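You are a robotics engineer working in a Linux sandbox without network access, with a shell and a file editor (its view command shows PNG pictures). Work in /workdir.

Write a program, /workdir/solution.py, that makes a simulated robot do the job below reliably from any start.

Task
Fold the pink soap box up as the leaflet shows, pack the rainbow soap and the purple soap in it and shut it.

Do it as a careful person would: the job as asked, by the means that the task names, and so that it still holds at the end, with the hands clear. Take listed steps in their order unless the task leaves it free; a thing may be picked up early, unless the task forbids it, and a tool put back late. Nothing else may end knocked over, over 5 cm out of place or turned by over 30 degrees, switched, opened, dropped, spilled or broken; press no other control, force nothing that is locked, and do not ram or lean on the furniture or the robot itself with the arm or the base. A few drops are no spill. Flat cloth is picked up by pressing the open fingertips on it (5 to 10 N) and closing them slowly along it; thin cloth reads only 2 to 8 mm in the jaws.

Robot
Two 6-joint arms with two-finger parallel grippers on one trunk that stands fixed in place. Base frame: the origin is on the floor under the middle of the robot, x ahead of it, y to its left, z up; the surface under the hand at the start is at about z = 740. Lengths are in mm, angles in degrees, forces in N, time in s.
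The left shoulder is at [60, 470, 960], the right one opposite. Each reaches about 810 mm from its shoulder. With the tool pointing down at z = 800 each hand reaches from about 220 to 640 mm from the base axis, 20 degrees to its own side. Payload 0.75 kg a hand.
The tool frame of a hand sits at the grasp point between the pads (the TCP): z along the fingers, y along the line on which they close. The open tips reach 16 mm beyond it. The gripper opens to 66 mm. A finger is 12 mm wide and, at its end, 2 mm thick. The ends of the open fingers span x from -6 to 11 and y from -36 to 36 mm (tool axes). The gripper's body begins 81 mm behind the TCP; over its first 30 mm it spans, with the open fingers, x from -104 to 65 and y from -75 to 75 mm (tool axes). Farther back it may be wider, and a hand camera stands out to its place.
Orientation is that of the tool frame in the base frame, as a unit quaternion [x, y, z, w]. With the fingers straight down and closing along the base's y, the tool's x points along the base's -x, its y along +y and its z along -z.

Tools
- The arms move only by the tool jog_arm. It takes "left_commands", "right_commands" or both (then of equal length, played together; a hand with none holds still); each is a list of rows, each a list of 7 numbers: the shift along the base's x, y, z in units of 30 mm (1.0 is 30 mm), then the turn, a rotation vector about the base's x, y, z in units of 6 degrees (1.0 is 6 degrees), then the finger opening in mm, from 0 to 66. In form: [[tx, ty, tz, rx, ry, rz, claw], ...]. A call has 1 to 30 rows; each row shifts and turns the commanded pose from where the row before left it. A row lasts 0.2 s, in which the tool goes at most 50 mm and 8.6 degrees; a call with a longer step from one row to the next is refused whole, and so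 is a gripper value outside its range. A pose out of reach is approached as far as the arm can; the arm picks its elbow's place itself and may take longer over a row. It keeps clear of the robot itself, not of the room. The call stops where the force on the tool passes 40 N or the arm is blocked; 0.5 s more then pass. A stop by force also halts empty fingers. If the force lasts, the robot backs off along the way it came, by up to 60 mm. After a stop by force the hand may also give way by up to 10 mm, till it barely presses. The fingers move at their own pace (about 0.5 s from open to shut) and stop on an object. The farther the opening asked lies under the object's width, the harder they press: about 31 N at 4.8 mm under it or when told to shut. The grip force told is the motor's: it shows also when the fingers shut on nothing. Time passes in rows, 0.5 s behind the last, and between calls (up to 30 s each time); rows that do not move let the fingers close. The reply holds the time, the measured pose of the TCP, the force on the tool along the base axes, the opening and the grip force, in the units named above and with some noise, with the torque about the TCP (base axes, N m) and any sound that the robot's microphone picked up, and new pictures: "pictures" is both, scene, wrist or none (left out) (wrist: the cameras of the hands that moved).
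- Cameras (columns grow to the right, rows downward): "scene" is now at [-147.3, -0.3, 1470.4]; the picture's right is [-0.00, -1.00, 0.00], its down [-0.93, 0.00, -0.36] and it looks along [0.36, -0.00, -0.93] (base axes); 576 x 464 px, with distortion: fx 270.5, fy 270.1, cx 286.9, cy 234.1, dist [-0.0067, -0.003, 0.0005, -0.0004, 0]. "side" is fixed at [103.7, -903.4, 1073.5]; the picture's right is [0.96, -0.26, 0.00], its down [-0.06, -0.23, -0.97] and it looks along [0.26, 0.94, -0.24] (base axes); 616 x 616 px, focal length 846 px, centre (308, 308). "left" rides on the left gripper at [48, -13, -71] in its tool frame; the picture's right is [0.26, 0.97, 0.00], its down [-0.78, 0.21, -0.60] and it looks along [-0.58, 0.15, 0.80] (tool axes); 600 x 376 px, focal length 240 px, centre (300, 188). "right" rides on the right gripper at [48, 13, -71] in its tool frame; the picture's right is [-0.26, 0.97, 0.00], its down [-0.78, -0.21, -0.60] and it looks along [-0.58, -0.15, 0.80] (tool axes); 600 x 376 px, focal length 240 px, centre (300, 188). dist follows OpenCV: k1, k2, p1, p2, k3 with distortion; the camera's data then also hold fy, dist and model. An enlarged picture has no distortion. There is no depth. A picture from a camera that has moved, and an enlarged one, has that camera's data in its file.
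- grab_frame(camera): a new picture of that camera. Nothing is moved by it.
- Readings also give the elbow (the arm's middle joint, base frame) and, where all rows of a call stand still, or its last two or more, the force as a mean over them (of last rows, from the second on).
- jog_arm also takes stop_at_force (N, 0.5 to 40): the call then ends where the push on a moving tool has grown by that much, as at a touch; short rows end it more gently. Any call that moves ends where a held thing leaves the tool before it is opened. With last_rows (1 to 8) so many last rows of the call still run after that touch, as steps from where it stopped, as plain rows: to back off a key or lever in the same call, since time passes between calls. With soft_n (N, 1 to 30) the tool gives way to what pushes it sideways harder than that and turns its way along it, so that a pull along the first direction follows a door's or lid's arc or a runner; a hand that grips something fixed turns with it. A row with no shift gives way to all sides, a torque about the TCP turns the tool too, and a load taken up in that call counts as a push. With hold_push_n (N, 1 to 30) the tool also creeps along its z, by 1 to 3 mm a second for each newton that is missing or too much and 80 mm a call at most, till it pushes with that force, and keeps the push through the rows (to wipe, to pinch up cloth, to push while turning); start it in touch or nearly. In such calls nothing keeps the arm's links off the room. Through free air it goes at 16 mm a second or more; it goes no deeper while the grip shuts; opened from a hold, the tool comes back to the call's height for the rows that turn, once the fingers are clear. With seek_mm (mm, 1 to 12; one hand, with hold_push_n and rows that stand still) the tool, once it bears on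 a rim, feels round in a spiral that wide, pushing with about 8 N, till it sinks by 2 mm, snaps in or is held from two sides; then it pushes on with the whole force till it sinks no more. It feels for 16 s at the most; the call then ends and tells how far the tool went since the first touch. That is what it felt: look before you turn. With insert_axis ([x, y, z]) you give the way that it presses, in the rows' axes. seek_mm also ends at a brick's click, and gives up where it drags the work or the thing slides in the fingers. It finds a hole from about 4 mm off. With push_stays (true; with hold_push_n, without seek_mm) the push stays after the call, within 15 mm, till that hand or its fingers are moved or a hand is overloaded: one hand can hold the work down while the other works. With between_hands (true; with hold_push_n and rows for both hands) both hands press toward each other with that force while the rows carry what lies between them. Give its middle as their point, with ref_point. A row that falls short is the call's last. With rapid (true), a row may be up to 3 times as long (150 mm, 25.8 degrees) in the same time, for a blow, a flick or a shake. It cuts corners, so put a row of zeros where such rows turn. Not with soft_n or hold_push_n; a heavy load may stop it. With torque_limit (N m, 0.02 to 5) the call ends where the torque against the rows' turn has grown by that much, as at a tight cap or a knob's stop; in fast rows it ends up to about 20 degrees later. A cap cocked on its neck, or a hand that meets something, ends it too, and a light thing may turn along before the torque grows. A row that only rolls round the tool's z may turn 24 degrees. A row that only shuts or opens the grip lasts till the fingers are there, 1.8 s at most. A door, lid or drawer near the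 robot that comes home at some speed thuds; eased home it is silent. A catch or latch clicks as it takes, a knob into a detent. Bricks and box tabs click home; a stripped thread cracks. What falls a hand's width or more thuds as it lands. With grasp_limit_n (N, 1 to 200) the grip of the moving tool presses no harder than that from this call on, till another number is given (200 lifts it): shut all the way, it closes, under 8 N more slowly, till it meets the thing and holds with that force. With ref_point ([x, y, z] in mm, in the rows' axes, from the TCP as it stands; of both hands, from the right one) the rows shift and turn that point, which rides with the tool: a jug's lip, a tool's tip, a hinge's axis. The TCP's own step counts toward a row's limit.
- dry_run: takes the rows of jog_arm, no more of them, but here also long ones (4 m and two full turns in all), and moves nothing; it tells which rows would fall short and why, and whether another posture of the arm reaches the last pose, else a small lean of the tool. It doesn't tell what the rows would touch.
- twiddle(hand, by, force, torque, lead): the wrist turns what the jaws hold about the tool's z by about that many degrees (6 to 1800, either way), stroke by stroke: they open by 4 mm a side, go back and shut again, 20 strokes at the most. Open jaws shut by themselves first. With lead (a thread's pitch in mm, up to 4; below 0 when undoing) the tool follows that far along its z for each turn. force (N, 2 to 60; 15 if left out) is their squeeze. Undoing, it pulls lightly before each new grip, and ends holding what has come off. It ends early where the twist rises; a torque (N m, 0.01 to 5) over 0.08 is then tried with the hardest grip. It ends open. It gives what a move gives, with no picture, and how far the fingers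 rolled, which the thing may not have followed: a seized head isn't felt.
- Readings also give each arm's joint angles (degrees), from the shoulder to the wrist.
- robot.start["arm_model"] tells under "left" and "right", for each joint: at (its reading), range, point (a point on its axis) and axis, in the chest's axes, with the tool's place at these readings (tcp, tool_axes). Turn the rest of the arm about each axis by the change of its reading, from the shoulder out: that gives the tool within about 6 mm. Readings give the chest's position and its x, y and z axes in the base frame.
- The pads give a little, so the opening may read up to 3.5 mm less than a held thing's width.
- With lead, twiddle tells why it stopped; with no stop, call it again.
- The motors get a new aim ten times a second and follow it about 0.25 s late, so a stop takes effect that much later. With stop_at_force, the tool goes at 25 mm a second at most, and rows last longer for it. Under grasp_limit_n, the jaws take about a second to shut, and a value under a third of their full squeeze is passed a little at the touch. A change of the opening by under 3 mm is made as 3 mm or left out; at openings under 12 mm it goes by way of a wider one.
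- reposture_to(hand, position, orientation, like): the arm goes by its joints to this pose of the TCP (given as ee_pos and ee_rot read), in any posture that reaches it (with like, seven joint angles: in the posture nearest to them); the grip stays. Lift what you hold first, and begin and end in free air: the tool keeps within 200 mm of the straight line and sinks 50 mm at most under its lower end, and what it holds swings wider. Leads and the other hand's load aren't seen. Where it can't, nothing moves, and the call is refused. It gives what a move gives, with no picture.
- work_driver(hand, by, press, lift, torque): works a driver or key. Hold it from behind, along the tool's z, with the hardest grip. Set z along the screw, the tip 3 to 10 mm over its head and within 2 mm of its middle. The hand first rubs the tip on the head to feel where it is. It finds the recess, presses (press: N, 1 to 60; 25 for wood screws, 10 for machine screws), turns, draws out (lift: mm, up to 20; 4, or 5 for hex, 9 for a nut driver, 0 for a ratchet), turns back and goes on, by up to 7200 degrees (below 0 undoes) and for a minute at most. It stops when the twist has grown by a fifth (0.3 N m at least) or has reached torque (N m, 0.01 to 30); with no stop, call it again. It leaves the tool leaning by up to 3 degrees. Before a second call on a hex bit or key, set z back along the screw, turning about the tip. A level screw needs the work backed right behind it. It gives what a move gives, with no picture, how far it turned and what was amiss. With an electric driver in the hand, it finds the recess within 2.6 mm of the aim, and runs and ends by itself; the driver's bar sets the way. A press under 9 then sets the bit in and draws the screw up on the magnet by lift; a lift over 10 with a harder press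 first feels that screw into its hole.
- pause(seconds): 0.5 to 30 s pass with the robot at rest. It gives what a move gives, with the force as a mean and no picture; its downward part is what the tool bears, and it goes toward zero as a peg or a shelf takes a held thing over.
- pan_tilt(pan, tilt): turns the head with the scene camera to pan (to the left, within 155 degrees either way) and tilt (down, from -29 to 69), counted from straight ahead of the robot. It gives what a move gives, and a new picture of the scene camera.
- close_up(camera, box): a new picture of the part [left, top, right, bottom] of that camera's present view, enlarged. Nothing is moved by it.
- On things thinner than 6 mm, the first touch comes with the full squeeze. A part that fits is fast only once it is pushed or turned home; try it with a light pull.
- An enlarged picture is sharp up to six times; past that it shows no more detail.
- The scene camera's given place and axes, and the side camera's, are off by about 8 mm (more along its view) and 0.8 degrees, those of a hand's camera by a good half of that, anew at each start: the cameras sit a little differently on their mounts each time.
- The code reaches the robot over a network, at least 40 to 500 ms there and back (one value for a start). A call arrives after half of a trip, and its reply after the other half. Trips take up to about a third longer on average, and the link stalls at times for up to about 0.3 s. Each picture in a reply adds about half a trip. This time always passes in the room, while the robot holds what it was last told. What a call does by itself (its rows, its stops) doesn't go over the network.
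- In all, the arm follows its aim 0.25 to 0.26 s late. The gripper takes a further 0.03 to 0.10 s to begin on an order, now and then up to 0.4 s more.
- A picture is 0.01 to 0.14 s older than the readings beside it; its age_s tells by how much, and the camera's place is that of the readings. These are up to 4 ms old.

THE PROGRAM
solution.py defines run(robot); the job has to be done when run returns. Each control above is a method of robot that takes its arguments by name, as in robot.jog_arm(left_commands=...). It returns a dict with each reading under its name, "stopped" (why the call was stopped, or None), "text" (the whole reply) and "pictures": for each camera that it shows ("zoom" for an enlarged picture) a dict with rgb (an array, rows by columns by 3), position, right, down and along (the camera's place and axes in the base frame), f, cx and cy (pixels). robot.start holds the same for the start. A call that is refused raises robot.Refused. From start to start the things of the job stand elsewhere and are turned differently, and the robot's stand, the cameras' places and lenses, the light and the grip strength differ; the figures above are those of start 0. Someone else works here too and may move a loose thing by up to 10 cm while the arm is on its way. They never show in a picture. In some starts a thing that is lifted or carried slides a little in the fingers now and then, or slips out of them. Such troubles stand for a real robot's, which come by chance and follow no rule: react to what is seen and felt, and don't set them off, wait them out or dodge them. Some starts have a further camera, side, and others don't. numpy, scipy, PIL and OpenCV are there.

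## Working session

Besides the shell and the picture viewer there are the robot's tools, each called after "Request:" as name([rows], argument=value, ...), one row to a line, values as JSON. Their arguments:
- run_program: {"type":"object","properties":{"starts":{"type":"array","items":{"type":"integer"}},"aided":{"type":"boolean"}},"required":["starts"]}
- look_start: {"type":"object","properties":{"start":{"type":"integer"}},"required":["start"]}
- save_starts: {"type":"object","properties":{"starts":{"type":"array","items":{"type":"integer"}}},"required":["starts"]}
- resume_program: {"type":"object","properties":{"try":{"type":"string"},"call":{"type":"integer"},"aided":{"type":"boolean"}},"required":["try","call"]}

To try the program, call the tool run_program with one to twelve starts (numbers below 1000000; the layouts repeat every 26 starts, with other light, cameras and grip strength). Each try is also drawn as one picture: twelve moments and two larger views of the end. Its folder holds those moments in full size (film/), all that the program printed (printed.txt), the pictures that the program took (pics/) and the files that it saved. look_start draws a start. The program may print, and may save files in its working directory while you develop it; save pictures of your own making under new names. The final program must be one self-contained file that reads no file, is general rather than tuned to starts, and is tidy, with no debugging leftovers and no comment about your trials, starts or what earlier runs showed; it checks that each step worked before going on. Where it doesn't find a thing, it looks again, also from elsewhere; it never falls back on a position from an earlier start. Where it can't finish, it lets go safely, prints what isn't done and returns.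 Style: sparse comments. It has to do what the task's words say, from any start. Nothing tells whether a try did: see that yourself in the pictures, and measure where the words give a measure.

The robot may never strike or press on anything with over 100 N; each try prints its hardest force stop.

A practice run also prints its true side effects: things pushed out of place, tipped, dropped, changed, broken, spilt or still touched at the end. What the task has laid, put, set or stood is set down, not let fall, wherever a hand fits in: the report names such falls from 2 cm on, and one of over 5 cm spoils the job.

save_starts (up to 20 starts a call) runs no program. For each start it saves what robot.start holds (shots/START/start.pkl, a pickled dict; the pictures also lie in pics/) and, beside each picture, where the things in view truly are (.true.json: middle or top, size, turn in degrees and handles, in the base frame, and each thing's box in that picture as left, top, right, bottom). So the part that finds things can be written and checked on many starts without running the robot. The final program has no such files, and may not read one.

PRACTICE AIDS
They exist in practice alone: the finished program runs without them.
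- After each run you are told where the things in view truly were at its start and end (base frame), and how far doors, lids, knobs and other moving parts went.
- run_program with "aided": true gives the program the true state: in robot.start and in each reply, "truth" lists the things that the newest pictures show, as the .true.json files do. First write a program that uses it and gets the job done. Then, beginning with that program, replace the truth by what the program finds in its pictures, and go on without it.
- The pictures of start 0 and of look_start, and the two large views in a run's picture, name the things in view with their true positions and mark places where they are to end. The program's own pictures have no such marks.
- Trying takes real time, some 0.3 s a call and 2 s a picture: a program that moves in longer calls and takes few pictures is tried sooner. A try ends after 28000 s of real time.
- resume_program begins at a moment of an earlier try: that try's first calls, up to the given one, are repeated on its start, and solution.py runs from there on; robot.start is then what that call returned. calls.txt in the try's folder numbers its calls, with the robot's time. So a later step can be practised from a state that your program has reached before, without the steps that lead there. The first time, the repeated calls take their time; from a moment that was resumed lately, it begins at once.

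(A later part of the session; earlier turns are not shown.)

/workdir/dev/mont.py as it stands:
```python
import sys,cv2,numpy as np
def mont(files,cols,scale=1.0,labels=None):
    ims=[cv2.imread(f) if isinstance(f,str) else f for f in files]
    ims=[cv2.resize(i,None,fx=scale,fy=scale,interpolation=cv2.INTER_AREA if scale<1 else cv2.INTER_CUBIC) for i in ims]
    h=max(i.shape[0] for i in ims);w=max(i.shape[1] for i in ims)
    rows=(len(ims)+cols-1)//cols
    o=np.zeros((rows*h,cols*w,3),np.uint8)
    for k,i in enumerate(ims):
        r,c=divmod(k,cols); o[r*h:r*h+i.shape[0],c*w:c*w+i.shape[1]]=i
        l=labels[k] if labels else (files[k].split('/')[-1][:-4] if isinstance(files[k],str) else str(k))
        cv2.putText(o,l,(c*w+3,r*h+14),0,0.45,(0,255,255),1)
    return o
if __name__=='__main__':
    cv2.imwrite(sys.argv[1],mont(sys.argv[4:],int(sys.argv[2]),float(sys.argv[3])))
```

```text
truly, at the end (base frame, mm): pink soap box middle [325.0, 102.0, 741.0], turned -8.0 degrees; rainbow soap middle [293.0, 118.0, 755.0], turned -96.0 degrees; pink soap box inside top [325.0, 104.0, 743.0], turned -8.0 degrees; purple soap middle [360.0, 96.0, 755.0], turned -98.0 degrees; pink soap box back wall middle [332.0, 154.0, 760.0], turned to 86.5 degrees (shut 90.0, open 0.0); pink soap box right back ear middle [397.0, 140.0, 759.0], turned to 90.3 degrees (shut 90.0, open 0.0); pink soap box left back ear middle [266.0, 159.0, 759.0], turned to 90.3 degrees (shut 90.0, open 0.0); pink soap box lid middle [326.0, 109.0, 775.0], turned to 97.1 degrees (shut 90.0, open 0.0); pink soap box right lid wing middle [405.0, 96.0, 762.0], turned to 99.3 degrees (shut 90.0, open 0.0); pink soap box left lid wing middle [246.0, 119.0, 762.0], turned to 99.7 degrees (shut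 90.0, open 0.0); pink soap box right side middle [410.0, 90.0, 760.0], turned to 90.0 degrees (shut 90.0, open 0.0); pink soap box left side middle [239.0, 114.0, 760.0], turned to 90.0 degrees (shut 90.0, open 0.0); soap board middle [398.0, -96.0, 743.0], turned -126.0 degrees
truly, parts that move: pink soap box right back ear turns from 90 (shut) to 0 (open) degrees: 0 at the start, -0.6 to 142.1 on the way, 90.3 at the end; pink soap box right side turns from 90 (shut) to 0 (open) degrees: 0 at the start, 0 to 134.4 on the way, 90 at the end; pink soap box back wall turns from 90 (shut) to 0 (open) degrees: -0 at the start, -0.2 to 90.7 on the way, 86.5 at the end; pink soap box right lid wing turns from 90 (shut) to 0 (open) degrees: 0 at the start, 0 to 172 on the way, 99.3 at the end; pink soap box lid turns from 90 (shut) to 0 (open) degrees: -0 at the start, -0.3 to 97.1 on the way, 97.1 at the end; pink soap box right front ear turns from 90 (shut) to 0 (open) degrees: 0 at the start, -0.6 to 146.9 on the way, 89.4 at the end; pink soap box front wall turns from 90 (shut) to 0 (open) degrees: -0 at the start, -0.1 to 93 on the way, 89.3 at the end; pink soap box lid flap turns from 90 (shut) to 0 (open) degrees: 0 at the start, 0 to 108.3 on the way, 80.4 at the end

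start 22: the program ran to its end; ended at 1274 s after 621 calls; force stops 1, the hardest at 45 N; side effects: none; picture: runs/093_start22/film.png
truly, at the start (base frame, mm): pink soap box middle [382.0, 127.0, 741.0], turned -18.0 degrees; rainbow soap middle [411.0, -116.0, 758.0], turned 116.0 degrees; pink soap box inside top [382.0, 128.0, 743.0], turned -18.0 degrees; purple soap middle [321.0, -152.0, 758.0], turned 109.0 degrees; soap board middle [366.0, -134.0, 743.0], turned 112.0 degrees; pink soap box left side middle [282.0, 160.0, 741.0], turned to 0.0 degrees (shut 90.0, open 0.0); pink soap box left front ear middle [260.0, 93.0, 741.0], turned to 0.0 degrees (shut 90.0, open 0.0); pink soap box front wall middle [360.0, 60.0, 741.0], turned to -0.0 degrees (shut 90.0, open 0.0); pink soap box wall top middle [353.0, 40.0, 741.0], turned to -0.0 degrees (shut 90.0, open 0.0); pink soap box left back ear middle [304.0, 225.0, 741.0], turned to 0.0 degrees (shut 90.0, open 0.0); pink soap box back wall middle [403.0, 193.0, 741.0], turned to -0.0 degrees (shut 90.0, open 0.0); pink soap box inner wall middle [346.0, 20.0, 741.0], turned to -0.0 degrees (shut 90.0, open 0.0); pink soap box left lid wing middle [335.0, 286.0, 741.0], turned to 0.0 degrees (shut 90.0, open 0.0); pink soap box lid middle [424.0, 254.0, 741.0], turned to -0.0 degrees (shut 90.0, open 0.0); pink soap box right side middle [481.0, 94.0, 741.0], turned to 0.0 degrees (shut 90.0, open 0.0); pink soap box right front ear middle [458.0, 27.0, 741.0], turned to 0.0 degrees (shut 90.0, open 0.0)
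truly, at the end (base frame, mm): pink soap box middle [354.0, 66.0, 741.0], turned -6.0 degrees; rainbow soap middle [317.0, 74.0, 755.0], turned 85.0 degrees; pink soap box inside top [354.0, 68.0, 743.0], turned -6.0 degrees; purple soap middle [387.0, 66.0, 755.0], turned 83.0 degrees; soap board middle [366.0, -134.0, 743.0], turned 112.0 degrees; soap box leaflet middle [698.0, 260.0, 873.0], turned -100.0 degrees; pink soap box back wall middle [360.0, 118.0, 760.0], turned to 86.5 degrees (shut 90.0, open 0.0); pink soap box left back ear middle [294.0, 121.0, 759.0], turned to 90.2 degrees (shut 90.0, open 0.0); pink soap box right back ear middle [425.0, 107.0, 759.0], turned to 90.2 degrees (shut 90.0, open 0.0); pink soap box lid middle [355.0, 73.0, 774.0], turned to 97.1 degrees (shut 90.0, open 0.0)
truly, parts that move: pink soap box left side turns from 90 (shut) to 0 (open) degrees: 0 at the start, -0.1 to 139.7 on the way, 90 at the end; pink soap box left front ear turns from 90 (shut) to 0 (open) degrees: 0 at the start, -11.6 to 142 on the way, 89.4 at the end; pink soap box front wall turns from 90 (shut) to 0 (open) degrees: -0 at the start, -0.1 to 92.5 on the way, 89.2 at the end; pink soap box wall top turns from 90 (shut) to 0 (open) degrees: -0 at the start, -0 to 117.2 on the way, 81 at the end; pink soap box left back ear turns from 90 (shut) to 0 (open) degrees: 0 at the start, -11.6 to 143 on the way, 90.2 at the end; pink soap box back wall turns from 90 (shut) to 0 (open) degrees: -0 at the start, -0.2 to 90.7 on the way, 86.5 at the end; pink soap box inner wall turns from 90 (shut) to 0 (open) degrees: -0 at the start, -0 to 109 on the way, 97.8 at the end; pink soap box left lid wing turns from 90 (shut) to 0 (open) degrees: 0 at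 the start, 0 to 172 on the way, 99.9 at the end

start 1: the program ran to its end; ended at 1166 s after 578 calls; force stops 0; side effects: none; picture: runs/093_start1/film.png
truly, at the start (base frame, mm): pink soap box middle [337.0, 184.0, 741.0], turned 150.0 degrees; rainbow soap middle [295.0, -188.0, 758.0], turned -58.0 degrees; pink soap box inside top [337.0, 182.0, 743.0], turned 150.0 degrees; purple soap middle [380.0, -142.0, 758.0], turned -65.0 degrees; soap board middle [338.0, -165.0, 743.0], turned -62.0 degrees; pink soap box left lid wing middle [352.0, 18.0, 741.0], turned to 0.0 degrees (shut 90.0, open 0.0); pink soap box front wall middle [372.0, 244.0, 741.0], turned to -0.0 degrees (shut 90.0, open 0.0); pink soap box wall top middle [382.0, 263.0, 741.0], turned to -0.0 degrees (shut 90.0, open 0.0); pink soap box inner wall middle [393.0, 281.0, 741.0], turned to 0.0 degrees (shut 90.0, open 0.0); pink soap box left front ear middle [463.0, 193.0, 741.0], turned to 0.0 degrees (shut 90.0, open 0.0); pink soap box left side middle [428.0, 132.0, 741.0], turned to 0.0 degrees (shut 90.0, open 0.0); pink soap box right front ear middle [281.0, 296.0, 741.0], turned to 0.0 degrees (shut 90.0, open 0.0); pink soap box left back ear middle [394.0, 72.0, 741.0], turned to 0.0 degrees (shut 90.0, open 0.0); pink soap box lid flap middle [241.0, 15.0, 741.0], turned to 0.0 degrees (shut 90.0, open 0.0); pink soap box back wall middle [303.0, 123.0, 741.0], turned to -0.0 degrees (shut 90.0, open 0.0); pink soap box right side middle [246.0, 236.0, 741.0], turned to 0.0 degrees (shut 90.0, open 0.0)
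truly, at the end (base frame, mm): pink soap box middle [388.0, 32.0, 741.0], turned 1.0 degrees; rainbow soap middle [351.0, 35.0, 755.0], turned -88.0 degrees; pink soap box inside top [388.0, 34.0, 743.0], turned 1.0 degrees; purple soap middle [418.0, 34.0, 755.0], turned -88.0 degrees; soap box leaflet middle [671.0, 317.0, 873.0], turned -103.0 degrees; soap board middle [338.0, -165.0, 743.0], turned -62.0 degrees; pink soap box back wall middle [387.0, 85.0, 760.0], turned to 86.3 degrees (shut 90.0, open 0.0); pink soap box left back ear middle [321.0, 79.0, 759.0], turned to 90.0 degrees (shut 90.0, open 0.0); pink soap box right back ear middle [453.0, 81.0, 759.0], turned to 90.0 degrees (shut 90.0, open 0.0)
truly, parts that move: pink soap box left lid wing turns from 90 (shut) to 0 (open) degrees: 0 at the start, 0 to 172 on the way, 98.6 at the end; pink soap box front wall turns from 90 (shut) to 0 (open) degrees: -0 at the start, -0.1 to 90.7 on the way, 89.2 at the end; pink soap box wall top turns from 90 (shut) to 0 (open) degrees: -0 at the start, -0 to 114 on the way, 84.8 at the end; pink soap box inner wall turns from 90 (shut) to 0 (open) degrees: 0 at the start, -0.1 to 106.8 on the way, 95.3 at the end; pink soap box left front ear turns from 90 (shut) to 0 (open) degrees: 0 at the start, -8.8 to 144.4 on the way, 89.4 at the end; pink soap box left side turns from 90 (shut) to 0 (open) degrees: 0 at the start, -0.1 to 138.4 on the way, 89.8 at the end; pink soap box right front ear turns from 90 (shut) to 0 (open) degrees: 0 at the start, -5.7 to 145 on the way, 89.4 at the end; pink soap box left back ear turns from 90 (shut) to 0 (open) degrees: 0 at the start, -8.8 to 143.5 on the way, 90 at the end

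start 3: the program ran to its end; ended at 1259 s after 539 calls; force stops 0; side effects: none; picture: runs/093_start3/film.png
truly, at the start (base frame, mm): pink soap box middle [391.0, 170.0, 741.0], turned -180.0 degrees; rainbow soap middle [380.0, -108.0, 758.0], turned -169.0 degrees; pink soap box inside top [391.0, 168.0, 743.0], turned -180.0 degrees; purple soap middle [391.0, -204.0, 758.0], turned -176.0 degrees; soap board middle [386.0, -156.0, 743.0], turned -173.0 degrees; pink soap box lid flap middle [391.0, -24.0, 741.0], turned to 0.0 degrees (shut 90.0, open 0.0); pink soap box front wall middle [391.0, 240.0, 741.0], turned to -0.0 degrees (shut 90.0, open 0.0); pink soap box wall top middle [391.0, 261.0, 741.0], turned to -0.0 degrees (shut 90.0, open 0.0); pink soap box inner wall middle [391.0, 282.0, 741.0], turned to -0.0 degrees (shut 90.0, open 0.0); pink soap box right side middle [286.0, 170.0, 741.0], turned to 0.0 degrees (shut 90.0, open 0.0); pink soap box right front ear middle [286.0, 240.0, 741.0], turned to 0.0 degrees (shut 90.0, open 0.0); pink soap box back wall middle [391.0, 100.0, 741.0], turned to -0.0 degrees (shut 90.0, open 0.0); pink soap box right lid wing middle [296.0, 33.0, 741.0], turned to 0.0 degrees (shut 90.0, open 0.0); pink soap box right back ear middle [286.0, 101.0, 741.0], turned to 0.0 degrees (shut 90.0, open 0.0); pink soap box left side middle [495.0, 170.0, 741.0], turned to 0.0 degrees (shut 90.0, open 0.0); pink soap box left front ear middle [495.0, 240.0, 741.0], turned to 0.0 degrees (shut 90.0, open 0.0)
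truly, at the end (base frame, mm): pink soap box middle [376.0, 43.0, 741.0], turned -2.0 degrees; rainbow soap middle [344.0, 45.0, 755.0], turned -92.0 degrees; pink soap box inside top [376.0, 45.0, 743.0], turned -2.0 degrees; purple soap middle [415.0, 44.0, 755.0], turned 90.0 degrees; soap board middle [386.0, -156.0, 743.0], turned -173.0 degrees; pink soap box back wall middle [378.0, 96.0, 760.0], turned to 86.3 degrees (shut 90.0, open 0.0); pink soap box left back ear middle [312.0, 94.0, 759.0], turned to 89.2 degrees (shut 90.0, open 0.0); pink soap box right back ear middle [443.0, 89.0, 759.0], turned to 89.2 degrees (shut 90.0, open 0.0)
truly, parts that move: pink soap box lid flap turns from 90 (shut) to 0 (open) degrees: 0 at the start, 0 to 110.3 on the way, 81.9 at the end; pink soap box front wall turns from 90 (shut) to 0 (open) degrees: -0 at the start, -0.1 to 92 on the way, 89.1 at the end; pink soap box wall top turns from 90 (shut) to 0 (open) degrees: -0 at the start, -0 to 116.3 on the way, 84.4 at the end; pink soap box inner wall turns from 90 (shut) to 0 (open) degrees: -0 at the start, -0.5 to 108.5 on the way, 94.4 at the end; pink soap box right side turns from 90 (shut) to 0 (open) degrees: 0 at the start, 0 to 140.3 on the way, 90 at the end; pink soap box right front ear turns from 90 (shut) to 0 (open) degrees: 0 at the start, -13 to 141.3 on the way, 89.4 at the end; pink soap box back wall turns from 90 (shut) to 0 (open) degrees: -0 at the start, -0.1 to 90.7 on the way, 86.3 at the end; pink soap box right lid wing turns from 90 (shut) to 0 (open) degrees: 0 at the start, 0 to 167.6 on the way, 96.9 at the end

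start 8: the program ran to its end; ended at 1254 s after 591 calls; force stops 1, the hardest at 45 N; side effects: none; picture: runs/093_start8/film.png
truly, at the start (base frame, mm): pink soap box middle [351.0, 97.0, 741.0], turned -118.0 degrees; rainbow soap middle [343.0, -281.0, 758.0], turned -29.0 degrees; pink soap box inside top [353.0, 96.0, 743.0], turned -118.0 degrees; purple soap middle [395.0, -200.0, 758.0], turned -36.0 degrees; soap board middle [369.0, -241.0, 743.0], turned -33.0 degrees; pink soap box right lid wing middle [428.0, -50.0, 741.0], turned to 0.0 degrees (shut 90.0, open 0.0); pink soap box right back ear middle [364.0, -27.0, 741.0], turned to 0.0 degrees (shut 90.0, open 0.0); pink soap box front wall middle [290.0, 130.0, 741.0], turned to -0.0 degrees (shut 90.0, open 0.0); pink soap box wall top middle [271.0, 140.0, 741.0], turned to -0.0 degrees (shut 90.0, open 0.0); pink soap box right front ear middle [241.0, 37.0, 741.0], turned to -0.0 degrees (shut 90.0, open 0.0); pink soap box inner wall middle [252.0, 149.0, 741.0], turned to -0.0 degrees (shut 90.0, open 0.0); pink soap box right side middle [303.0, 5.0, 741.0], turned to 0.0 degrees (shut 90.0, open 0.0); pink soap box back wall middle [413.0, 65.0, 741.0], turned to -0.0 degrees (shut 90.0, open 0.0); pink soap box left front ear middle [338.0, 222.0, 741.0], turned to 0.0 degrees (shut 90.0, open 0.0); pink soap box left side middle [400.0, 190.0, 741.0], turned to 0.0 degrees (shut 90.0, open 0.0); pink soap box lid middle [470.0, 35.0, 741.0], turned to -0.0 degrees (shut 90.0, open 0.0)
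truly, at the end (base frame, mm): pink soap box middle [404.0, 15.0, 741.0], turned 4.0 degrees; rainbow soap middle [365.0, 15.0, 755.0], turned -86.0 degrees; pink soap box inside top [404.0, 16.0, 743.0], turned 4.0 degrees; purple soap middle [434.0, 18.0, 755.0], turned -87.0 degrees; soap board middle [369.0, -240.0, 743.0], turned -33.0 degrees
truly, parts that move: pink soap box right lid wing turns from 90 (shut) to 0 (open) degrees: 0 at the start, 0 to 172 on the way, 100.1 at the end; pink soap box right back ear turns from 90 (shut) to 0 (open) degrees: 0 at the start, -11 to 144.1 on the way, 89.2 at the end; pink soap box front wall turns from 90 (shut) to 0 (open) degrees: -0 at the start, -0.1 to 92.6 on the way, 89.2 at the end; pink soap box wall top turns from 90 (shut) to 0 (open) degrees: -0 at the start, -0 to 115.7 on the way, 84.4 at the end; pink soap box right front ear turns from 90 (shut) to 0 (open) degrees: -0 at the start, -11 to 141.4 on the way, 89.4 at the end; pink soap box inner wall turns from 90 (shut) to 0 (open) degrees: -0 at the start, -0.1 to 109 on the way, 95.6 at the end; pink soap box right side turns from 90 (shut) to 0 (open) degrees: 0 at the start, 0 to 139.4 on the way, 90 at the end; pink soap box back wall turns from 90 (shut) to 0 (open) degrees: -0 at the start, -0.3 to 91.1 on the way, 86.4 at the end

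start 14: the program ran to its end; ended at 1259 s after 556 calls; force stops 0; side effects: none; picture: runs/093_start14/film.png
truly, at the start (base frame, mm): pink soap box middle [398.0, 52.0, 741.0], turned -71.0 degrees; rainbow soap middle [341.0, -308.0, 758.0], turned -55.0 degrees; pink soap box inside top [400.0, 52.0, 743.0], turned -71.0 degrees; purple soap middle [423.0, -259.0, 758.0], turned -62.0 degrees; pink soap box front wall middle [332.0, 29.0, 741.0], turned to -0.0 degrees (shut 90.0, open 0.0); pink soap box wall top middle [312.0, 22.0, 741.0], turned to -0.0 degrees (shut 90.0, open 0.0); pink soap box inner wall middle [292.0, 15.0, 741.0], turned to -0.0 degrees (shut 90.0, open 0.0); pink soap box left front ear middle [297.0, 127.0, 741.0], turned to 0.0 degrees (shut 90.0, open 0.0); pink soap box left side middle [364.0, 151.0, 741.0], turned to 0.0 degrees (shut 90.0, open 0.0); soap board middle [382.0, -284.0, 743.0], turned -59.0 degrees; pink soap box back wall middle [464.0, 75.0, 741.0], turned to -0.0 degrees (shut 90.0, open 0.0); pink soap box right front ear middle [366.0, -70.0, 741.0], turned to 0.0 degrees (shut 90.0, open 0.0); pink soap box left back ear middle [429.0, 173.0, 741.0], turned to 0.0 degrees (shut 90.0, open 0.0); pink soap box right side middle [432.0, -47.0, 741.0], turned to 0.0 degrees (shut 90.0, open 0.0); pink soap box right back ear middle [497.0, -24.0, 741.0], turned to 0.0 degrees (shut 90.0, open 0.0); pink soap box lid middle [525.0, 96.0, 741.0], turned to -0.0 degrees (shut 90.0, open 0.0)
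truly, at the end (base frame, mm): pink soap box middle [375.0, 53.0, 741.0], turned -9.0 degrees; rainbow soap middle [340.0, 55.0, 755.0], turned -100.0 degrees; pink soap box inside top [375.0, 55.0, 743.0], turned -9.0 degrees; purple soap middle [408.0, 53.0, 755.0], turned -99.0 degrees; soap board middle [382.0, -284.0, 743.0], turned -59.0 degrees; pink soap box left back ear middle [317.0, 111.0, 759.0], turned to 89.3 degrees (shut 90.0, open 0.0); pink soap box back wall middle [382.0, 105.0, 760.0], turned to 88.3 degrees (shut 90.0, open 0.0); pink soap box right back ear middle [447.0, 92.0, 759.0], turned to 89.3 degrees (shut 90.0, open 0.0)
truly, parts that move: pink soap box front wall turns from 90 (shut) to 0 (open) degrees: -0 at the start, -0.1 to 91.1 on the way, 89.2 at the end; pink soap box wall top turns from 90 (shut) to 0 (open) degrees: -0 at the start, -0 to 109 on the way, 80.3 at the end; pink soap box inner wall turns from 90 (shut) to 0 (open) degrees: -0 at the start, -1.2 to 107 on the way, 98.4 at the end; pink soap box left front ear turns from 90 (shut) to 0 (open) degrees: 0 at the start, -13.1 to 144.9 on the way, 89.4 at the end; pink soap box left side turns from 90 (shut) to 0 (open) degrees: 0 at the start, 0 to 140.4 on the way, 89.7 at the end; pink soap box back wall turns from 90 (shut) to 0 (open) degrees: -0 at the start, -0.1 to 90.8 on the way, 88.3 at the end; pink soap box right front ear turns from 90 (shut) to 0 (open) degrees: 0 at the start, -11.5 to 141.7 on the way, 89.4 at the end; pink soap box left back ear turns from 90 (shut) to 0 (open) degrees: 0 at the start, -13.1 to 142.5 on the way, 89.3 at the end

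start 19: the program ran to its end; ended at 1201 s after 528 calls; force stops 0; side effects: none; picture: runs/093_start19/film.png
truly, at the start (base frame, mm): pink soap box middle [388.0, 100.0, 741.0], turned -58.0 degrees; rainbow soap middle [413.0, -279.0, 758.0], turned -84.0 degrees; pink soap box inside top [389.0, 101.0, 743.0], turned -58.0 degrees; purple soap middle [509.0, -276.0, 758.0], turned -91.0 degrees; pink soap box front wall middle [329.0, 63.0, 741.0], turned to -0.0 degrees (shut 90.0, open 0.0); pink soap box wall top middle [310.0, 51.0, 741.0], turned to -0.0 degrees (shut 90.0, open 0.0); pink soap box left front ear middle [273.0, 151.0, 741.0], turned to 0.0 degrees (shut 90.0, open 0.0); pink soap box left side middle [332.0, 188.0, 741.0], turned to 0.0 degrees (shut 90.0, open 0.0); pink soap box inner wall middle [293.0, 40.0, 741.0], turned to -0.0 degrees (shut 90.0, open 0.0); pink soap box back wall middle [447.0, 137.0, 741.0], turned to -0.0 degrees (shut 90.0, open 0.0); pink soap box left back ear middle [391.0, 225.0, 741.0], turned to 0.0 degrees (shut 90.0, open 0.0); pink soap box right front ear middle [384.0, -26.0, 741.0], turned to 0.0 degrees (shut 90.0, open 0.0); pink soap box right side middle [443.0, 11.0, 741.0], turned to 0.0 degrees (shut 90.0, open 0.0); pink soap box right back ear middle [501.0, 48.0, 741.0], turned to 0.0 degrees (shut 90.0, open 0.0); pink soap box lid middle [501.0, 171.0, 741.0], turned to -0.0 degrees (shut 90.0, open 0.0); pink soap box left lid wing middle [453.0, 252.0, 741.0], turned to 0.0 degrees (shut 90.0, open 0.0)
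truly, at the end (base frame, mm): pink soap box middle [394.0, 31.0, 741.0], turned -4.0 degrees; rainbow soap middle [360.0, 36.0, 755.0], turned -93.0 degrees; pink soap box inside top [394.0, 33.0, 743.0], turned -4.0 degrees; purple soap middle [432.0, 31.0, 755.0], turned -91.0 degrees; soap board middle [461.0, -277.0, 743.0], turned -88.0 degrees; pink soap box back wall middle [398.0, 84.0, 760.0], turned to 86.5 degrees (shut 90.0, open 0.0); pink soap box left back ear middle [332.0, 84.0, 759.0], turned to 90.2 degrees (shut 90.0, open 0.0)
truly, parts that move: pink soap box front wall turns from 90 (shut) to 0 (open) degrees: -0 at the start, -0.1 to 90.7 on the way, 89.2 at the end; pink soap box wall top turns from 90 (shut) to 0 (open) degrees: -0 at the start, -0 to 104.8 on the way, 79.9 at the end; pink soap box left front ear turns from 90 (shut) to 0 (open) degrees: 0 at the start, -12.1 to 143 on the way, 89.4 at the end; pink soap box left side turns from 90 (shut) to 0 (open) degrees: 0 at the start, 0 to 139.9 on the way, 90 at the end; pink soap box inner wall turns from 90 (shut) to 0 (open) degrees: -0 at the start, -0 to 107.6 on the way, 98.8 at the end; pink soap box back wall turns from 90 (shut) to 0 (open) degrees: -0 at the start, -0.4 to 90.7 on the way, 86.5 at the end; pink soap box left back ear turns from 90 (shut) to 0 (open) degrees: 0 at the start, -12.1 to 141.5 on the way, 90.2 at the end; pink soap box right front ear turns from 90 (shut) to 0 (open) degrees: 0 at the start, -9.3 to 142.6 on the way, 89.4 at the end

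start 21: the program ran to its end; ended at 1169 s after 548 calls; force stops 0; side effects: none; picture: runs/093_start21/film.png
truly, at the start (base frame, mm): pink soap box middle [389.0, 66.0, 741.0], turned -114.0 degrees; rainbow soap middle [428.0, -242.0, 758.0], turned -8.0 degrees; pink soap box inside top [390.0, 65.0, 743.0], turned -114.0 degrees; purple soap middle [447.0, -148.0, 758.0], turned -15.0 degrees; pink soap box inner wall middle [286.0, 112.0, 741.0], turned to -0.0 degrees (shut 90.0, open 0.0); pink soap box wall top middle [305.0, 103.0, 741.0], turned to -0.0 degrees (shut 90.0, open 0.0); soap board middle [437.0, -195.0, 743.0], turned -12.0 degrees; pink soap box front wall middle [325.0, 94.0, 741.0], turned to -0.0 degrees (shut 90.0, open 0.0); pink soap box right front ear middle [282.0, -1.0, 741.0], turned to 0.0 degrees (shut 90.0, open 0.0); pink soap box left front ear middle [367.0, 190.0, 741.0], turned to 0.0 degrees (shut 90.0, open 0.0); pink soap box right side middle [346.0, -30.0, 741.0], turned to 0.0 degrees (shut 90.0, open 0.0); pink soap box right back ear middle [409.0, -58.0, 741.0], turned to 0.0 degrees (shut 90.0, open 0.0); pink soap box right lid wing middle [475.0, -76.0, 741.0], turned to 0.0 degrees (shut 90.0, open 0.0); pink soap box left side middle [431.0, 161.0, 741.0], turned to 0.0 degrees (shut 90.0, open 0.0); pink soap box back wall middle [452.0, 37.0, 741.0], turned to -0.0 degrees (shut 90.0, open 0.0); pink soap box left back ear middle [494.0, 133.0, 741.0], turned to 0.0 degrees (shut 90.0, open 0.0)
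truly, at the end (base frame, mm): pink soap box middle [383.0, 23.0, 741.0], turned -1.0 degrees; rainbow soap middle [348.0, 25.0, 755.0], turned -92.0 degrees; pink soap box inside top [383.0, 25.0, 743.0], turned -1.0 degrees; purple soap middle [422.0, 28.0, 755.0], turned -85.0 degrees; soap board middle [437.0, -195.0, 743.0], turned -12.0 degrees; pink soap box back wall middle [384.0, 76.0, 760.0], turned to 86.4 degrees (shut 90.0, open 0.0)
truly, parts that move: pink soap box inner wall turns from 90 (shut) to 0 (open) degrees: -0 at the start, -0.1 to 108.8 on the way, 94.8 at the end; pink soap box wall top turns from 90 (shut) to 0 (open) degrees: -0 at the start, -0 to 115.1 on the way, 84 at the end; pink soap box front wall turns from 90 (shut) to 0 (open) degrees: -0 at the start, -0.1 to 91.6 on the way, 89.1 at the end; pink soap box right front ear turns from 90 (shut) to 0 (open) degrees: 0 at the start, -13.7 to 141.1 on the way, 89.4 at the end; pink soap box left front ear turns from 90 (shut) to 0 (open) degrees: 0 at the start, -15.2 to 143.8 on the way, 89.4 at the end; pink soap box right side turns from 90 (shut) to 0 (open) degrees: 0 at the start, 0 to 140.6 on the way, 90 at the end; pink soap box right back ear turns from 90 (shut) to 0 (open) degrees: 0 at the start, -13.6 to 142.6 on the way, 89.2 at the end; pink soap box right lid wing turns from 90 (shut) to 0 (open) degrees: 0 at the start, -0.3 to 172 on the way, 99.2 at the end

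start 24: the program ran to its end; ended at 1202 s after 551 calls; force stops 0; side effects: none; picture: runs/093_start24/film.png
truly, at the start (base frame, mm): pink soap box middle [353.0, 101.0, 741.0], turned -32.0 degrees; rainbow soap middle [419.0, -136.0, 758.0], turned -115.0 degrees; pink soap box inside top [354.0, 103.0, 743.0], turned -32.0 degrees; purple soap middle [502.0, -183.0, 758.0], turned -122.0 degrees; pink soap box left side middle [265.0, 157.0, 741.0], turned to 0.0 degrees (shut 90.0, open 0.0); pink soap box left back ear middle [302.0, 215.0, 741.0], turned to 0.0 degrees (shut 90.0, open 0.0); pink soap box back wall middle [390.0, 160.0, 741.0], turned to -0.0 degrees (shut 90.0, open 0.0); pink soap box front wall middle [316.0, 42.0, 741.0], turned to -0.0 degrees (shut 90.0, open 0.0); pink soap box left front ear middle [228.0, 97.0, 741.0], turned to -0.0 degrees (shut 90.0, open 0.0); pink soap box left lid wing middle [346.0, 267.0, 741.0], turned to 0.0 degrees (shut 90.0, open 0.0); pink soap box lid middle [425.0, 215.0, 741.0], turned to -0.0 degrees (shut 90.0, open 0.0); pink soap box wall top middle [305.0, 24.0, 741.0], turned to -0.0 degrees (shut 90.0, open 0.0); pink soap box inner wall middle [294.0, 6.0, 741.0], turned to 0.0 degrees (shut 90.0, open 0.0); pink soap box right side middle [442.0, 46.0, 741.0], turned to 0.0 degrees (shut 90.0, open 0.0); pink soap box right back ear middle [478.0, 104.0, 741.0], turned to 0.0 degrees (shut 90.0, open 0.0); pink soap box lid flap middle [457.0, 266.0, 741.0], turned to 0.0 degrees (shut 90.0, open 0.0)
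truly, at the end (base frame, mm): pink soap box middle [384.0, 48.0, 741.0], turned -3.0 degrees; rainbow soap middle [353.0, 51.0, 755.0], turned -94.0 degrees; pink soap box inside top [384.0, 49.0, 743.0], turned -3.0 degrees; purple soap middle [425.0, 48.0, 755.0], turned -90.0 degrees; soap board middle [460.0, -160.0, 743.0], turned -119.0 degrees; pink soap box back wall middle [386.0, 100.0, 760.0], turned to 86.4 degrees (shut 90.0, open 0.0); pink soap box left back ear middle [320.0, 99.0, 759.0], turned to 90.1 degrees (shut 90.0, open 0.0); pink soap box right back ear middle [452.0, 93.0, 759.0], turned to 90.2 degrees (shut 90.0, open 0.0)
truly, parts that move: pink soap box left side turns from 90 (shut) to 0 (open) degrees: 0 at the start, -0.1 to 140.4 on the way, 90 at the end; pink soap box left back ear turns from 90 (shut) to 0 (open) degrees: 0 at the start, -13.1 to 141.3 on the way, 90.1 at the end; pink soap box back wall turns from 90 (shut) to 0 (open) degrees: -0 at the start, -0.2 to 90.8 on the way, 86.4 at the end; pink soap box front wall turns from 90 (shut) to 0 (open) degrees: -0 at the start, -0.1 to 91.4 on the way, 89.2 at the end; pink soap box left front ear turns from 90 (shut) to 0 (open) degrees: -0 at the start, -13.1 to 142.1 on the way, 89.4 at the end; pink soap box left lid wing turns from 90 (shut) to 0 (open) degrees: 0 at the start, 0 to 172 on the way, 100.1 at the end; pink soap box lid turns from 90 (shut) to 0 (open) degrees: -0 at the start, -0.1 to 97.1 on the way, 97.1 at the end; pink soap box wall top turns from 90 (shut) to 0 (open) degrees: -0 at the start, -0 to 110.6 on the way, 81 at the end
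```

```bash
cd /workdir; for d in runs/093_start*; do echo "$d $(cat $d/printed.txt | tr '\n' ' ')"; grep "TROUBLE\|REACH\|force on\|Error" $d/log.txt | cut -c1-150; grep "^#[0-9]* end t" $d/log.txt; done; python3 - <<'EOF'
import sys,glob,cv2
sys.path.insert(0,'dev')
from mont import mont
fs=[];ls=[]
for d in sorted(glob.glob('runs/093_start*')):
    f=sorted(glob.glob(d+'/pics/*zoom*.png'),key=lambda f:int(f.split('/')[-1].split('_')[0]))[-1]
    im=cv2.imread(f);h,w=im.shape[:2];fs.append(im[int(h*.25):int(h*.95),int(w*.3):int(w*.75)]);ls.append(d[-7:])
cv2.imwrite('dev/m.png',mont(fs,4,0.8,ls))
EOF
```

```text
runs/093_start0 
#582 end t 1180 real 2102
runs/093_start1 
#578 end t 1159 real 2020
runs/093_start14 
#556 end t 1253 real 2182
runs/093_start16 
#539 end t 1083 real 1845
runs/093_start19 
#528 end t 1195 real 2106
runs/093_start21 
#548 end t 1164 real 2122
runs/093_start22 
#283 STOP stopped in row 2 (right hand): the force on the tool passed its limit at 45 N (the reading True
#284 TROUBLE stopped in row 2 (right hand): the force on the tool passed its limit at 45 N (the readings are from after the stop); the commanded pose 
#621 end t 1268 real 2262
runs/093_start24 
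#551 end t 1195 real 2047
runs/093_start3 
#539 end t 1253 real 2174
runs/093_start5 
#521 end t 1022 real 1875
runs/093_start6 
#539 end t 1138 real 1987
runs/093_start8 
#296 STOP stopped in row 1 (right hand): the force on the tool passed its limit at 45 N (the reading True
#297 TROUBLE stopped in row 1 (right hand): the force on the tool passed its limit at 45 N (the readings are from after the stop); the commanded pose 
#591 end t 1247 real 2069
```

View /workdir/dev/m.png

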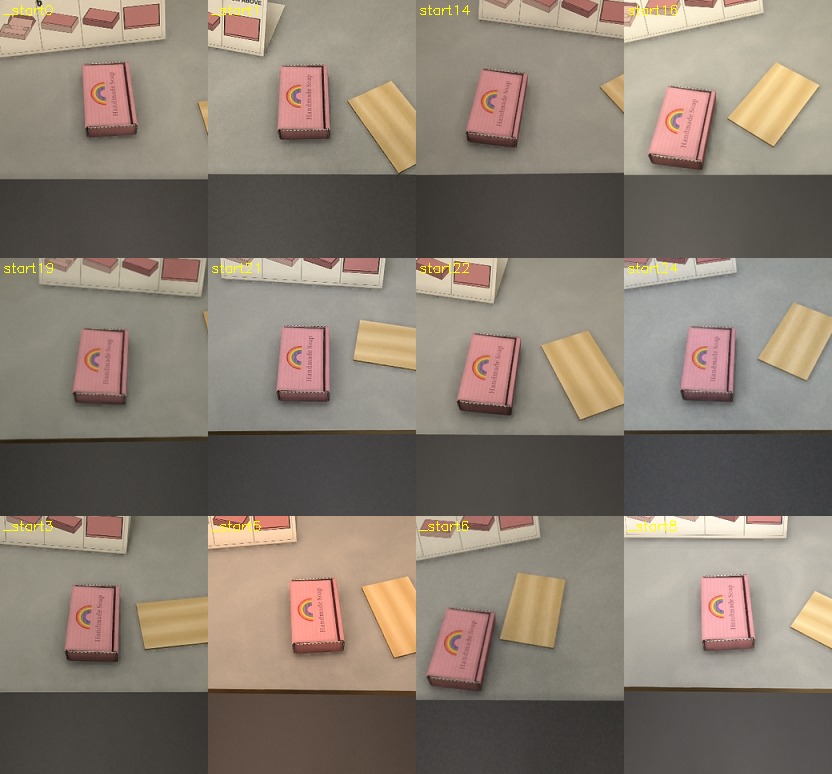

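```bash
cd /workdir && for d in runs/093_start*; do echo "$d"; awk '/== packed/{f=1} f' $d/log.txt | grep "lid \[89 63\|urged\|lid \[89 78\|off\|lid \[89 91\|pressed\|states\|survey" | cut -c6-150 | sed 's/[LR][BF]E:[0-9.]* *//g; s/[LR]S:[0-9.]* *//g'; done | head -130
```

```text
runs/093_start0
lid [89 63 38 38] [ 1.7  1.8 -2.4] 64.4 |  {LID:65.6 BW:90.7 } at [411.  -5.   4.   0.]
urged [-38.1  46.6] | 
lid [89 78 38 30] [4.1 0.8 4.7] 63.7 |  {LF:110 LID:76.8 BW:88.6} at [414.  -8.   5.   0.]
off [ -1.6   3.7 -12.6] |  {BW:87.8 LID:95.4 LF:84.1 LLW:99.8} at [408.  -5.   4.   0.]
lid [89 91 36 22] [-1.1  3.8 -1.3] 64.0 |  {BW:90.9 LID:93.2 LF:87.2 }
pressed -1.3 [-8.2 11.6 17.1] | 
states [[1794 35.7 12.0] [4459 85.2 5.3] [4406 86.6 4.2] [5102 85.6 95.9] [5108 85.3 98.8]]
survey err [-5.4  2.   0.2] at [406.   1.   4.   0.]
runs/093_start1
lid [89 63 38 38] [-3.8 -2.1  0.2] 64.0 |  {LID:59.2 BW:90.7 }
urged [-41.2  43.2] |  {LF:101} at [391.  26.   1.   0.]
lid [89 78 38 30] [-2.8  3.4 -4.8] 63.7 |  {LF:91.4 BW:84.4 LID:86.7 } at [390.  29.   1.   0.]
off [-3.4  2.7 -7.3] |  {LID:88.7 LF:87.8}
lid [89 91 36 22] [-4.2  3.1 -4.2] 64.0 |  {BW:89.4 LID:94.0 LF:83.6 WT:84.8 LLW:98.6 RLW:95.0}
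pressed -4.2 [-6.5  7.3 11.6] | 
states [[1704 35.5 14.7] [3877 77.0 13.1] [4482 86.6 8.9] [5089 87.3 96.4] [5070 87.1 95.6]]
survey {BW:86.3 } err [ 1.  -1.6 -0.1] at [388.  32.   1.   0.]
runs/093_start14
lid [89 63 38 38] [ 0.   0.3 -1.2] 63.9 |  {LID:63.4 BW:90.7 } at [381.  48.  -9.   0.]
urged [-40.   45.3] |  {LF:110} at [381.  46.  -9.   0.]
lid [89 78 38 30] [ 0.8  3.2 -1.6] 63.9 |  {LF:109 LID:82.8 BW:86.6 }
off [-2.   0.7 -7.3] |  {BW:88.0 LID:88.3 LF:90.3} at [379.  47.  -9.   0.]
lid [89 91 36 22] [-2.5  3.  -2.9] 64.3 |  {BW:90.2 LID:93.9 LF:86.3 }
pressed -2.9 [-4.8  7.2 14.2] | 
states [[1516 38.7 14.3] [1897 54.5 12.2] [4588 93.8 9.4] [5188 92.4 102] [5177 92.4 102]]
survey {BW:88.3 } err [-1.1  2.1  1.4] at [375.  53.  -9.   0.]
runs/093_start16
lid [89 63 38 38] [-2.5 -0.  -0.6] 64.0 |  {LID:60.6 BW:90.7 }
urged [-39.9  45.2] |  {LF:103}
lid [89 78 38 30] [-3.   4.6 -2.6] 63.6 |  {LF:108 BW:86.5 LID:82.4 }
off [-3.2  4.1 -4.7] |  {BW:85.4 LID:86.2 LF:89.3}
lid [89 91 36 22] [-4.8  4.7 -3.5] 64.4 |  {BW:89.4 LID:94.0 LF:83.6 WT:84.3 }
pressed -3.5 [-3.2  5.2 13.5] | 
states [[1594 31.7 22.3] [2123 49.7 13.1] [5238 92.7 13.8] [5766 93.1 101] [5767 93.1 101]]
survey {BW:86.5 LID:97.1} err [-6.2  4.   0.3] at [325. 102.  -8.   0.]
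runs/093_start19
lid [89 63 38 38] [-2.1 -1.8 -0.9] 64.0 |  {LID:62.4 BW:90.7 }
urged [-39.6  46.5] |  {LF:107}
lid [89 78 38 30] [-1.1  2.5 -2. ] 64.0 |  {LID:85.0 BW:84.1 }
off [-3.3  2.1 -7.9] |  {BW:85.5 LID:90.0 LF:87.5}
lid [89 91 36 22] [-3.7  2.6 -3.7] 64.3 |  {BW:89.7 LID:94.4 LF:85.6 }
pressed -3.7 [-4.1  6.2 11.1] | 
states [[1760 37.6 13.3] [4310 80.9 12.6] [4581 85.8 11.9] [5267 87.0 97.7] [5282 87.1 97.8]]
survey {BW:86.5 } err [5.8 0.  0. ] at [394.  31.  -4.   0.]
runs/093_start21
lid [89 63 38 38] [-3.2  0.  -1.8] 63.6 |  {LID:62.6 BW:90.7 } at [389.  15.   0.   0.]
urged [-39.6  46.7] |  {LF:109}
lid [89 78 38 30] [-3.   4.2 -3.2] 63.4 |  {LF:100 LID:85.8 BW:84.2 }
off [-6.8  3.3 -9.3] |  {BW:85.6 LID:91.4 LF:86.7} at [386.  16.   0.   0.]
lid [89 91 36 22] [-7.   4.1 -3.9] 63.8 |  {BW:90.0 LID:94.1 LLW:99.7}
pressed -3.9 [-6.5  8.4 14.3] | 
states [[1846 34.0 17.7] [4158 76.8 14.8] [4625 86.6 10.1] [5252 86.5 95.5] [5255 86.3 95.8]]
survey {BW:86.4} err [-3.7  1.  -0. ] at [383.  23.  -1.   0.]
runs/093_start22
lid [89 63 38 38] [ 0.8 -0.2 -3.1] 64.1 |  {LID:63.4 BW:90.7 }
urged [-39.2  48.2] |  {LF:112}
lid [89 78 38 30] [ 2.9  2.  -1.4] 64.0 |  {LF:110 LID:80.7 BW:86.9 } at [360.  61.  -6.   0.]
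off [ 0.5  1.6 -8.1] |  {LID:89.9 LF:87.6} at [358.  61.  -6.   0.]
lid [89 91 36 22] [ 1.1  2.5 -4.4] 64.5 |  {BW:89.8 LID:94.3 LF:85.7 }
pressed -4.4 [-5.1  6.7 14. ] | 
states [[-51.0 7.0 10.0] [2024 29.2 25.8] [2439 51.7 19.1] [5117 86.6 17.1] [5682 86.1 95.3] [5683 86.2 95.3]]
survey {BW:86.5 LID:97.1} err [ 7.7 -2.4 -0.1] at [354.  66.  -6.   0.]
runs/093_start24
lid [89 63 38 38] [-4.2  0.6 -1.6] 64.3 |  {LID:62.5 BW:90.8 }
urged [-39.3  46. ] |  {LF:108}
lid [89 78 38 30] [-2.8  4.6 -3.4] 64.3 |  {LID:85.2 BW:84.2 }
off [-5.3  3.8 -8.1] |  {BW:85.4 LID:90.0 LF:87.4}
lid [89 91 36 22] [-5.3  3.8 -3.9] 64.6 |  {BW:90.5 LID:93.6 }
pressed -4.0 [-4.6  6.1 13.2] | 
states [[1684 34.5 17.5] [3208 72.0 12.3] [4585 87.3 12.0] [5227 86.8 98.7] [5203 86.7 98.0]]
survey {BW:86.4 } err [ 1.1 -1.   0.7] at [384.  48.  -3.   0.]
runs/093_start3
lid [89 63 38 38] [-1.8  0.2 -0.5] 64.3 |  {LID:61.1 BW:90.7 } at [380.  37.  -1.   0.]
urged [-39.4  46.5] |  {LF:109}
lid [89 78 38 30] [-0.8  3.6 -2. ] 63.6 |  {LF:110 LID:84.0 BW:83.7 }
off [-4.6  2.3 -7.3] |  {LID:89.2 BW:85.2 LF:87.7 LLW:100} at [379.  36.  -1.   0.]
lid [89 91 36 22] [-4.8  3.4 -4.5] 64.0 |  {BW:89.2 LID:94.9 LF:84.9 RLW:96.9 }
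pressed -4.6 [-5.9  6.4 13.4] | 
states [[1875 32.1 19.2] [4007 73.9 16.8] [4713 85.4 12.6] [5326 85.4 95.8] [5308 84.7 96.6]]
survey {BW:86.3 } err [ 6.1  1.4 -0.4] at [376.  43.  -2.   0.]
runs/093_start5
lid [89 63 38 38] [-1.7  0.5 -2.5] 63.7 |  {LID:63.8 BW:90.8 }
urged [-38.4  45.5] |  {LF:116}
lid [89 78 38 30] [-0.5  1.3  1.3] 64.1 |  {LF:111 LID:78.1 BW:87.0}
off [ -5.6   2.8 -11.2] |  {BW:85.8 LID:93.4 LF:85.3 } at [403.   2.   5.   0.]
lid [89 91 36 22] [-5.7  3.  -3.4] 64.3 |  {BW:90.8 LF:87.0}
pressed -3.4 [-8.   9.9 15.6] | 
states [[1841 33.4 15.5] [4389 85.4 5.1] [4473 86.4 4.7] [5114 85.9 95.6] [5108 85.1 97.5]]
survey err [-0.3  3.3 -1.1] at [403.   5.   5.   0.]
runs/093_start6
lid [89 63 38 38] [ 0.9  3.5 -2.3] 64.4 |  {LID:62.4 BW:90.7 } at [332. 119.  -7.   0.]
urged [-38.7  48.3] |  {LF:113}
lid [89 78 38 30] [ 1.   3.9 -3.3] 63.2 |  {LF:110 LID:84.9 BW:84.0 }
off [-1.7  1.5 -7.7] |  {LID:89.3 BW:85.2 LF:87.7 LLW:102}
lid [89 91 36 22] [-3.8  2.7 -5.3] 64.0 |  {BW:89.9 LID:94.2 LF:85.8}
pressed -5.3 [-5.1  5.6 14.4] | 
states [[1549 36.2 16.7] [2154 55.5 6.2] [5236 89.4 18.4] [5844 94.9 101] [5834 95.2 101]]
survey {BW:86.4 LID:97.1} err [-4.9  4.5  0.1] at [331. 117.  -7.   0.]
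runs/093_start8
lid [89 63 38 38] [-2.5  1.7 -3.1] 64.2 |  {LID:63.2 BW:90.8 }
urged [-38.9  46.7] |  {LF:113}
lid [89 78 38 30] [-2.   6.8 -5.9] 64.2 |  {BW:85.5 LID:90.8 LF:87.0 } at [407.   8.   4.   0.]
off [-3.2  6.  -9.7] | 
lid [89 91 36 22] [-3.2  5.9 -3.8] 64.4 |  {BW:91.1 LID:93.0 LF:85.2 IW:96.1 WT:84.4 }
pressed -3.8 [-7.1  8.8 15.1] | 
states [[1186 18.2 18.5] [1985 32.7 16.4] [4495 84.1 7.0] [4527 84.6 8.0] [5185 85.3 94.7] [5186 84.7 96.2]]
survey err [-1.1 -4.2 -0.8] at [404.  15.   4.   0.]
```

```bash
cd /workdir && grep -B8 -A1 "force on the tool" runs/093_start22/log.txt | head -11 | cut -c1-170;  grep -B8 -A1 "force on the tool" runs/093_start8/log.txt | head -11| cut -c1-170; for d in runs/093_start*; do grep -h "^#[0-9]* \[\[" $d/log.txt | grep "\[3 24\]\|\[3 20\]\|\[2 17\]\|\[2 12\]\|\[2 9\]" | sed 's/^#[0-9]* //; s/|.*//' | awk '{printf "%s/%s/%s %s  ", $5,$6,$7,$8} END{print ""}' | cut -c1-330; grep -h "rock" $d/log.txt | awk '{printf "%s/%s/%s ",$5,$6,$7} END{print ""}' | cut -c1-200; done
```

```text
#267 [38 29 3] [32.6 29.6] |  {IW:9.9 WT:80.0 FW:5.6}
#269 [26 27 10] [18.7 27.1] |  {WT:114}
#271 bent [18.7 27.1] |  {IW:8.3 FW:3.5 WT:117}
#275 locate left [[106 1.00] [103 1.00]] [-1.7 -2.5] {front wall:3.3 wall top:67.4} [[35464 3.3 67.4] [35415 10.4 59.8] [35436 5.7 65.0]] |  {IW:1.5 FW:1.3 WT:67.1} err [
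#278 table [5.3 1.1] [-1.7  4.8 20.8]
#280 press right [  1.8   3.4 -28.8] [-3.  -5.2 33.6]
#281 press right [  1.8   3.4 -26.8] [ -7.1 -12.4  29.2]
#282 press right [  2.8   5.3 -26.8] [ -4.3 -11.5  37.4]
#283 STOP stopped in row 2 (right hand): the force on the tool passed its limit at 45 N (the reading True
#284 TROUBLE stopped in row 2 (right hand): the force on the tool passed its limit at 45 N (the readings are from after the stop); the commanded pose is now the measured 
#291 find_box 0.98 [357 204 152]
#272 [[17 31] [-11 58]] -0.51 1.1 0.00 [1.8 1] |  {WT:71.4 FW:71.3 RFE:84.9 RS:80.4}
#275 [[8 31] [-20 58]] 0.46 0.37 0.20 [3.0 1] |  {WT:66.2 BW:1.6 FW:83.3 LFE:91.0 RFE:90.9}
#278 [[4 31] [-25 54]] 0.71 -0.56 -0.51 [4.7 1] |  {WT:64.3 FW:91.4 LFE:104 RFE:104 LS:79.9}
#281 [[4 28] [-27 46]] -0.48 0.12 1.2 [9.3 1] |  {BW:0.20 IW:12.3 FW:92.5 LFE:106 RFE:107 LS:81.0} at [344. 161. 153.   0.]
#285 [[3 24] [-28 37]] 0.30 3.0 1.3 [14.5 2] |  {WT:65.7 IW:27.5 LFE:105 LS:82.9 RS:83.0}
#289 STOP stopped in row 2 (left hand): the held thing left the tool; the commanded pose is now the  True
#290 [[3 20] [-27 29]] 3.7 -3.3 -0.02 [8.5 2] |  {WT:88.9 IW:36.0 FW:85.4 LFE:89.1 RFE:89.1 LS:88.9 RS:88.9}
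#294 [[2 17] [-24 22]] 2.9 -2.0 -1.1 [5.6 2] |  {WT:96.2 IW:40.7 FW:90.7 LFE:90.1 RFE:90.0 LS:90.0 RS:90.0}
#296 STOP stopped in row 1 (right hand): the force on the tool passed its limit at 45 N (the reading True
#297 TROUBLE stopped in row 1 (right hand): the force on the tool passed its limit at 45 N (the readings are from after the stop); the commanded pose is now the measured 
#302 LAG right [ 0.4 -0.1 -8.7]
0.90/0.89/1.2 [11.7  3.2/0.01/-1.1 [0.60  3.5/-0.94/0.02 [4.4  3.5/-0.79/0.11 [2.7  3.6/1.3/-1.1 [3.3  
4.0/25.4/0 4.5/21.1/0 4.0/13.1/0 4.2/11.2/2 
2.0/-1.2/0.58 [4.8  -0.98/-0.94/0.68 [6.5  0.69/2.7/-0.28 [0.24  0.93/-1.1/-0.19 [2.4  0.64/1.7/0.00 [2.9  
0.73/24.0/0 0.74/13.4/0 0.91/12.8/0 0.54/8.6/2 
-0.88/0.73/0.08 [6.2  -0.21/0.57/-0.42 [7.6  0.91/0.33/-1.7 [9.2  0.16/1.9/0.31 [2.8  -1.2/1.4/0.00 [9.7  
3.7/24.1/0 3.5/17.3/0 3.0/12.9/0 3.3/9.9/2 
-0.09/0.37/0.98 [15.6  1.6/1.8/7.3 [2.5  1.7/-2.2/7.3 [10.3  0.22/-0.99/2.8 [6.9  5.3/-1.2/0.60 [5.3  
3.9/23.9/0 4.9/8.6/0 2.6/13.5/0 2.8/9.9/2 
1.7/-0.44/0.28 [5.4  0.19/1.1/-0.32 [4.4  -0.33/-0.64/0.32 [6.0  -0.04/0.15/-0.19 [0.13  -0.51/0.39/0.30 [3.0  
2.7/24.4/0 2.4/13.3/0 1.6/12.9/0 2.5/9.6/2 
0.31/1.6/0.78 [15.7  1.2/-0.99/0.28 [8.0  1.1/-0.32/0.72 [8.2  1.7/1.3/0.41 [3.2  3.5/2.4/-1.9 [6.9  
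3.2/24.0/0 3.3/10.4/0 3.7/13.0/0 3.3/8.6/2 
-0.01/1.9/1.2 [15.1  1.2/-0.26/0.98 [5.0  1.1/0.45/0.22 [6.0  0.35/0.70/1.7 [8.2  -0.46/1.2/1.7 [8.8  
2.7/26.3/0 3.4/22.3/0 4.2/21.3/0 3.8/21.3/0 3.6/13.3/0 3.5/12.3/0 3.3/24.3/0 3.3/8.2/0 3.0/13.4/0 3.0/8.8/2 
3.4/0.40/-0.32 [6.4  0.20/-0.02/-0.42 [10.1  -0.22/1.4/0.42 [0.09  -0.16/0.47/-0.39 [3.8  -0.39/-0.06/0.00 [5.4  
2.6/24.5/0 2.7/8.2/0 2.6/13.3/0 2.3/10.2/0 2.3/13.3/0 3.0/8.8/2 
0.13/-1.1/0.58 [10.6  1.4/0.04/0.38 [0.35  1.4/-0.04/-0.68 [3.2  2.2/0.85/-1.8 [4.3  1.2/0.45/1.4 [5.9  
7.1/22.9/0 7.8/10.7/0 5.2/13.7/0 3.4/8.4/2 
0.01/-0.09/0.38 [2.4  -0.41/0.18/0.28 [2.5  0.33/-0.37/1.6 [2.6  0.48/1.8/0.51 [0.95  0.08/-0.17/1.0 [3.4  
2.5/24.9/0 2.3/21.4/0 1.2/13.2/0 2.2/9.7/2 
0.80/0.08/-0.02 [6.6  -1.0/-2.1/0.28 [7.1  0.00/-0.30/0.72 [4.3  0.39/0.99/0.01 [2.8  0.44/0.40/-0.30 [4.2  
5.3/23.2/0 4.7/8.4/0 3.7/11.2/0 3.1/8.4/2 
0.30/3.0/1.3 [14.5  3.7/-3.3/-0.02 [8.5  2.9/-2.0/-1.1 [5.6  -1.2/-0.26/-0.52 [5.2  -0.76/0.03/-0.72 [4.0  0.13/0.70/-1.6 [3.7  -0.63/1.1/-0.59 [3.8  -1.7/-0.93/0.20 [4.6  
2.6/25.3/0 3.2/8.1/0 3.3/13.2/0 3.0/8.3/2 
```

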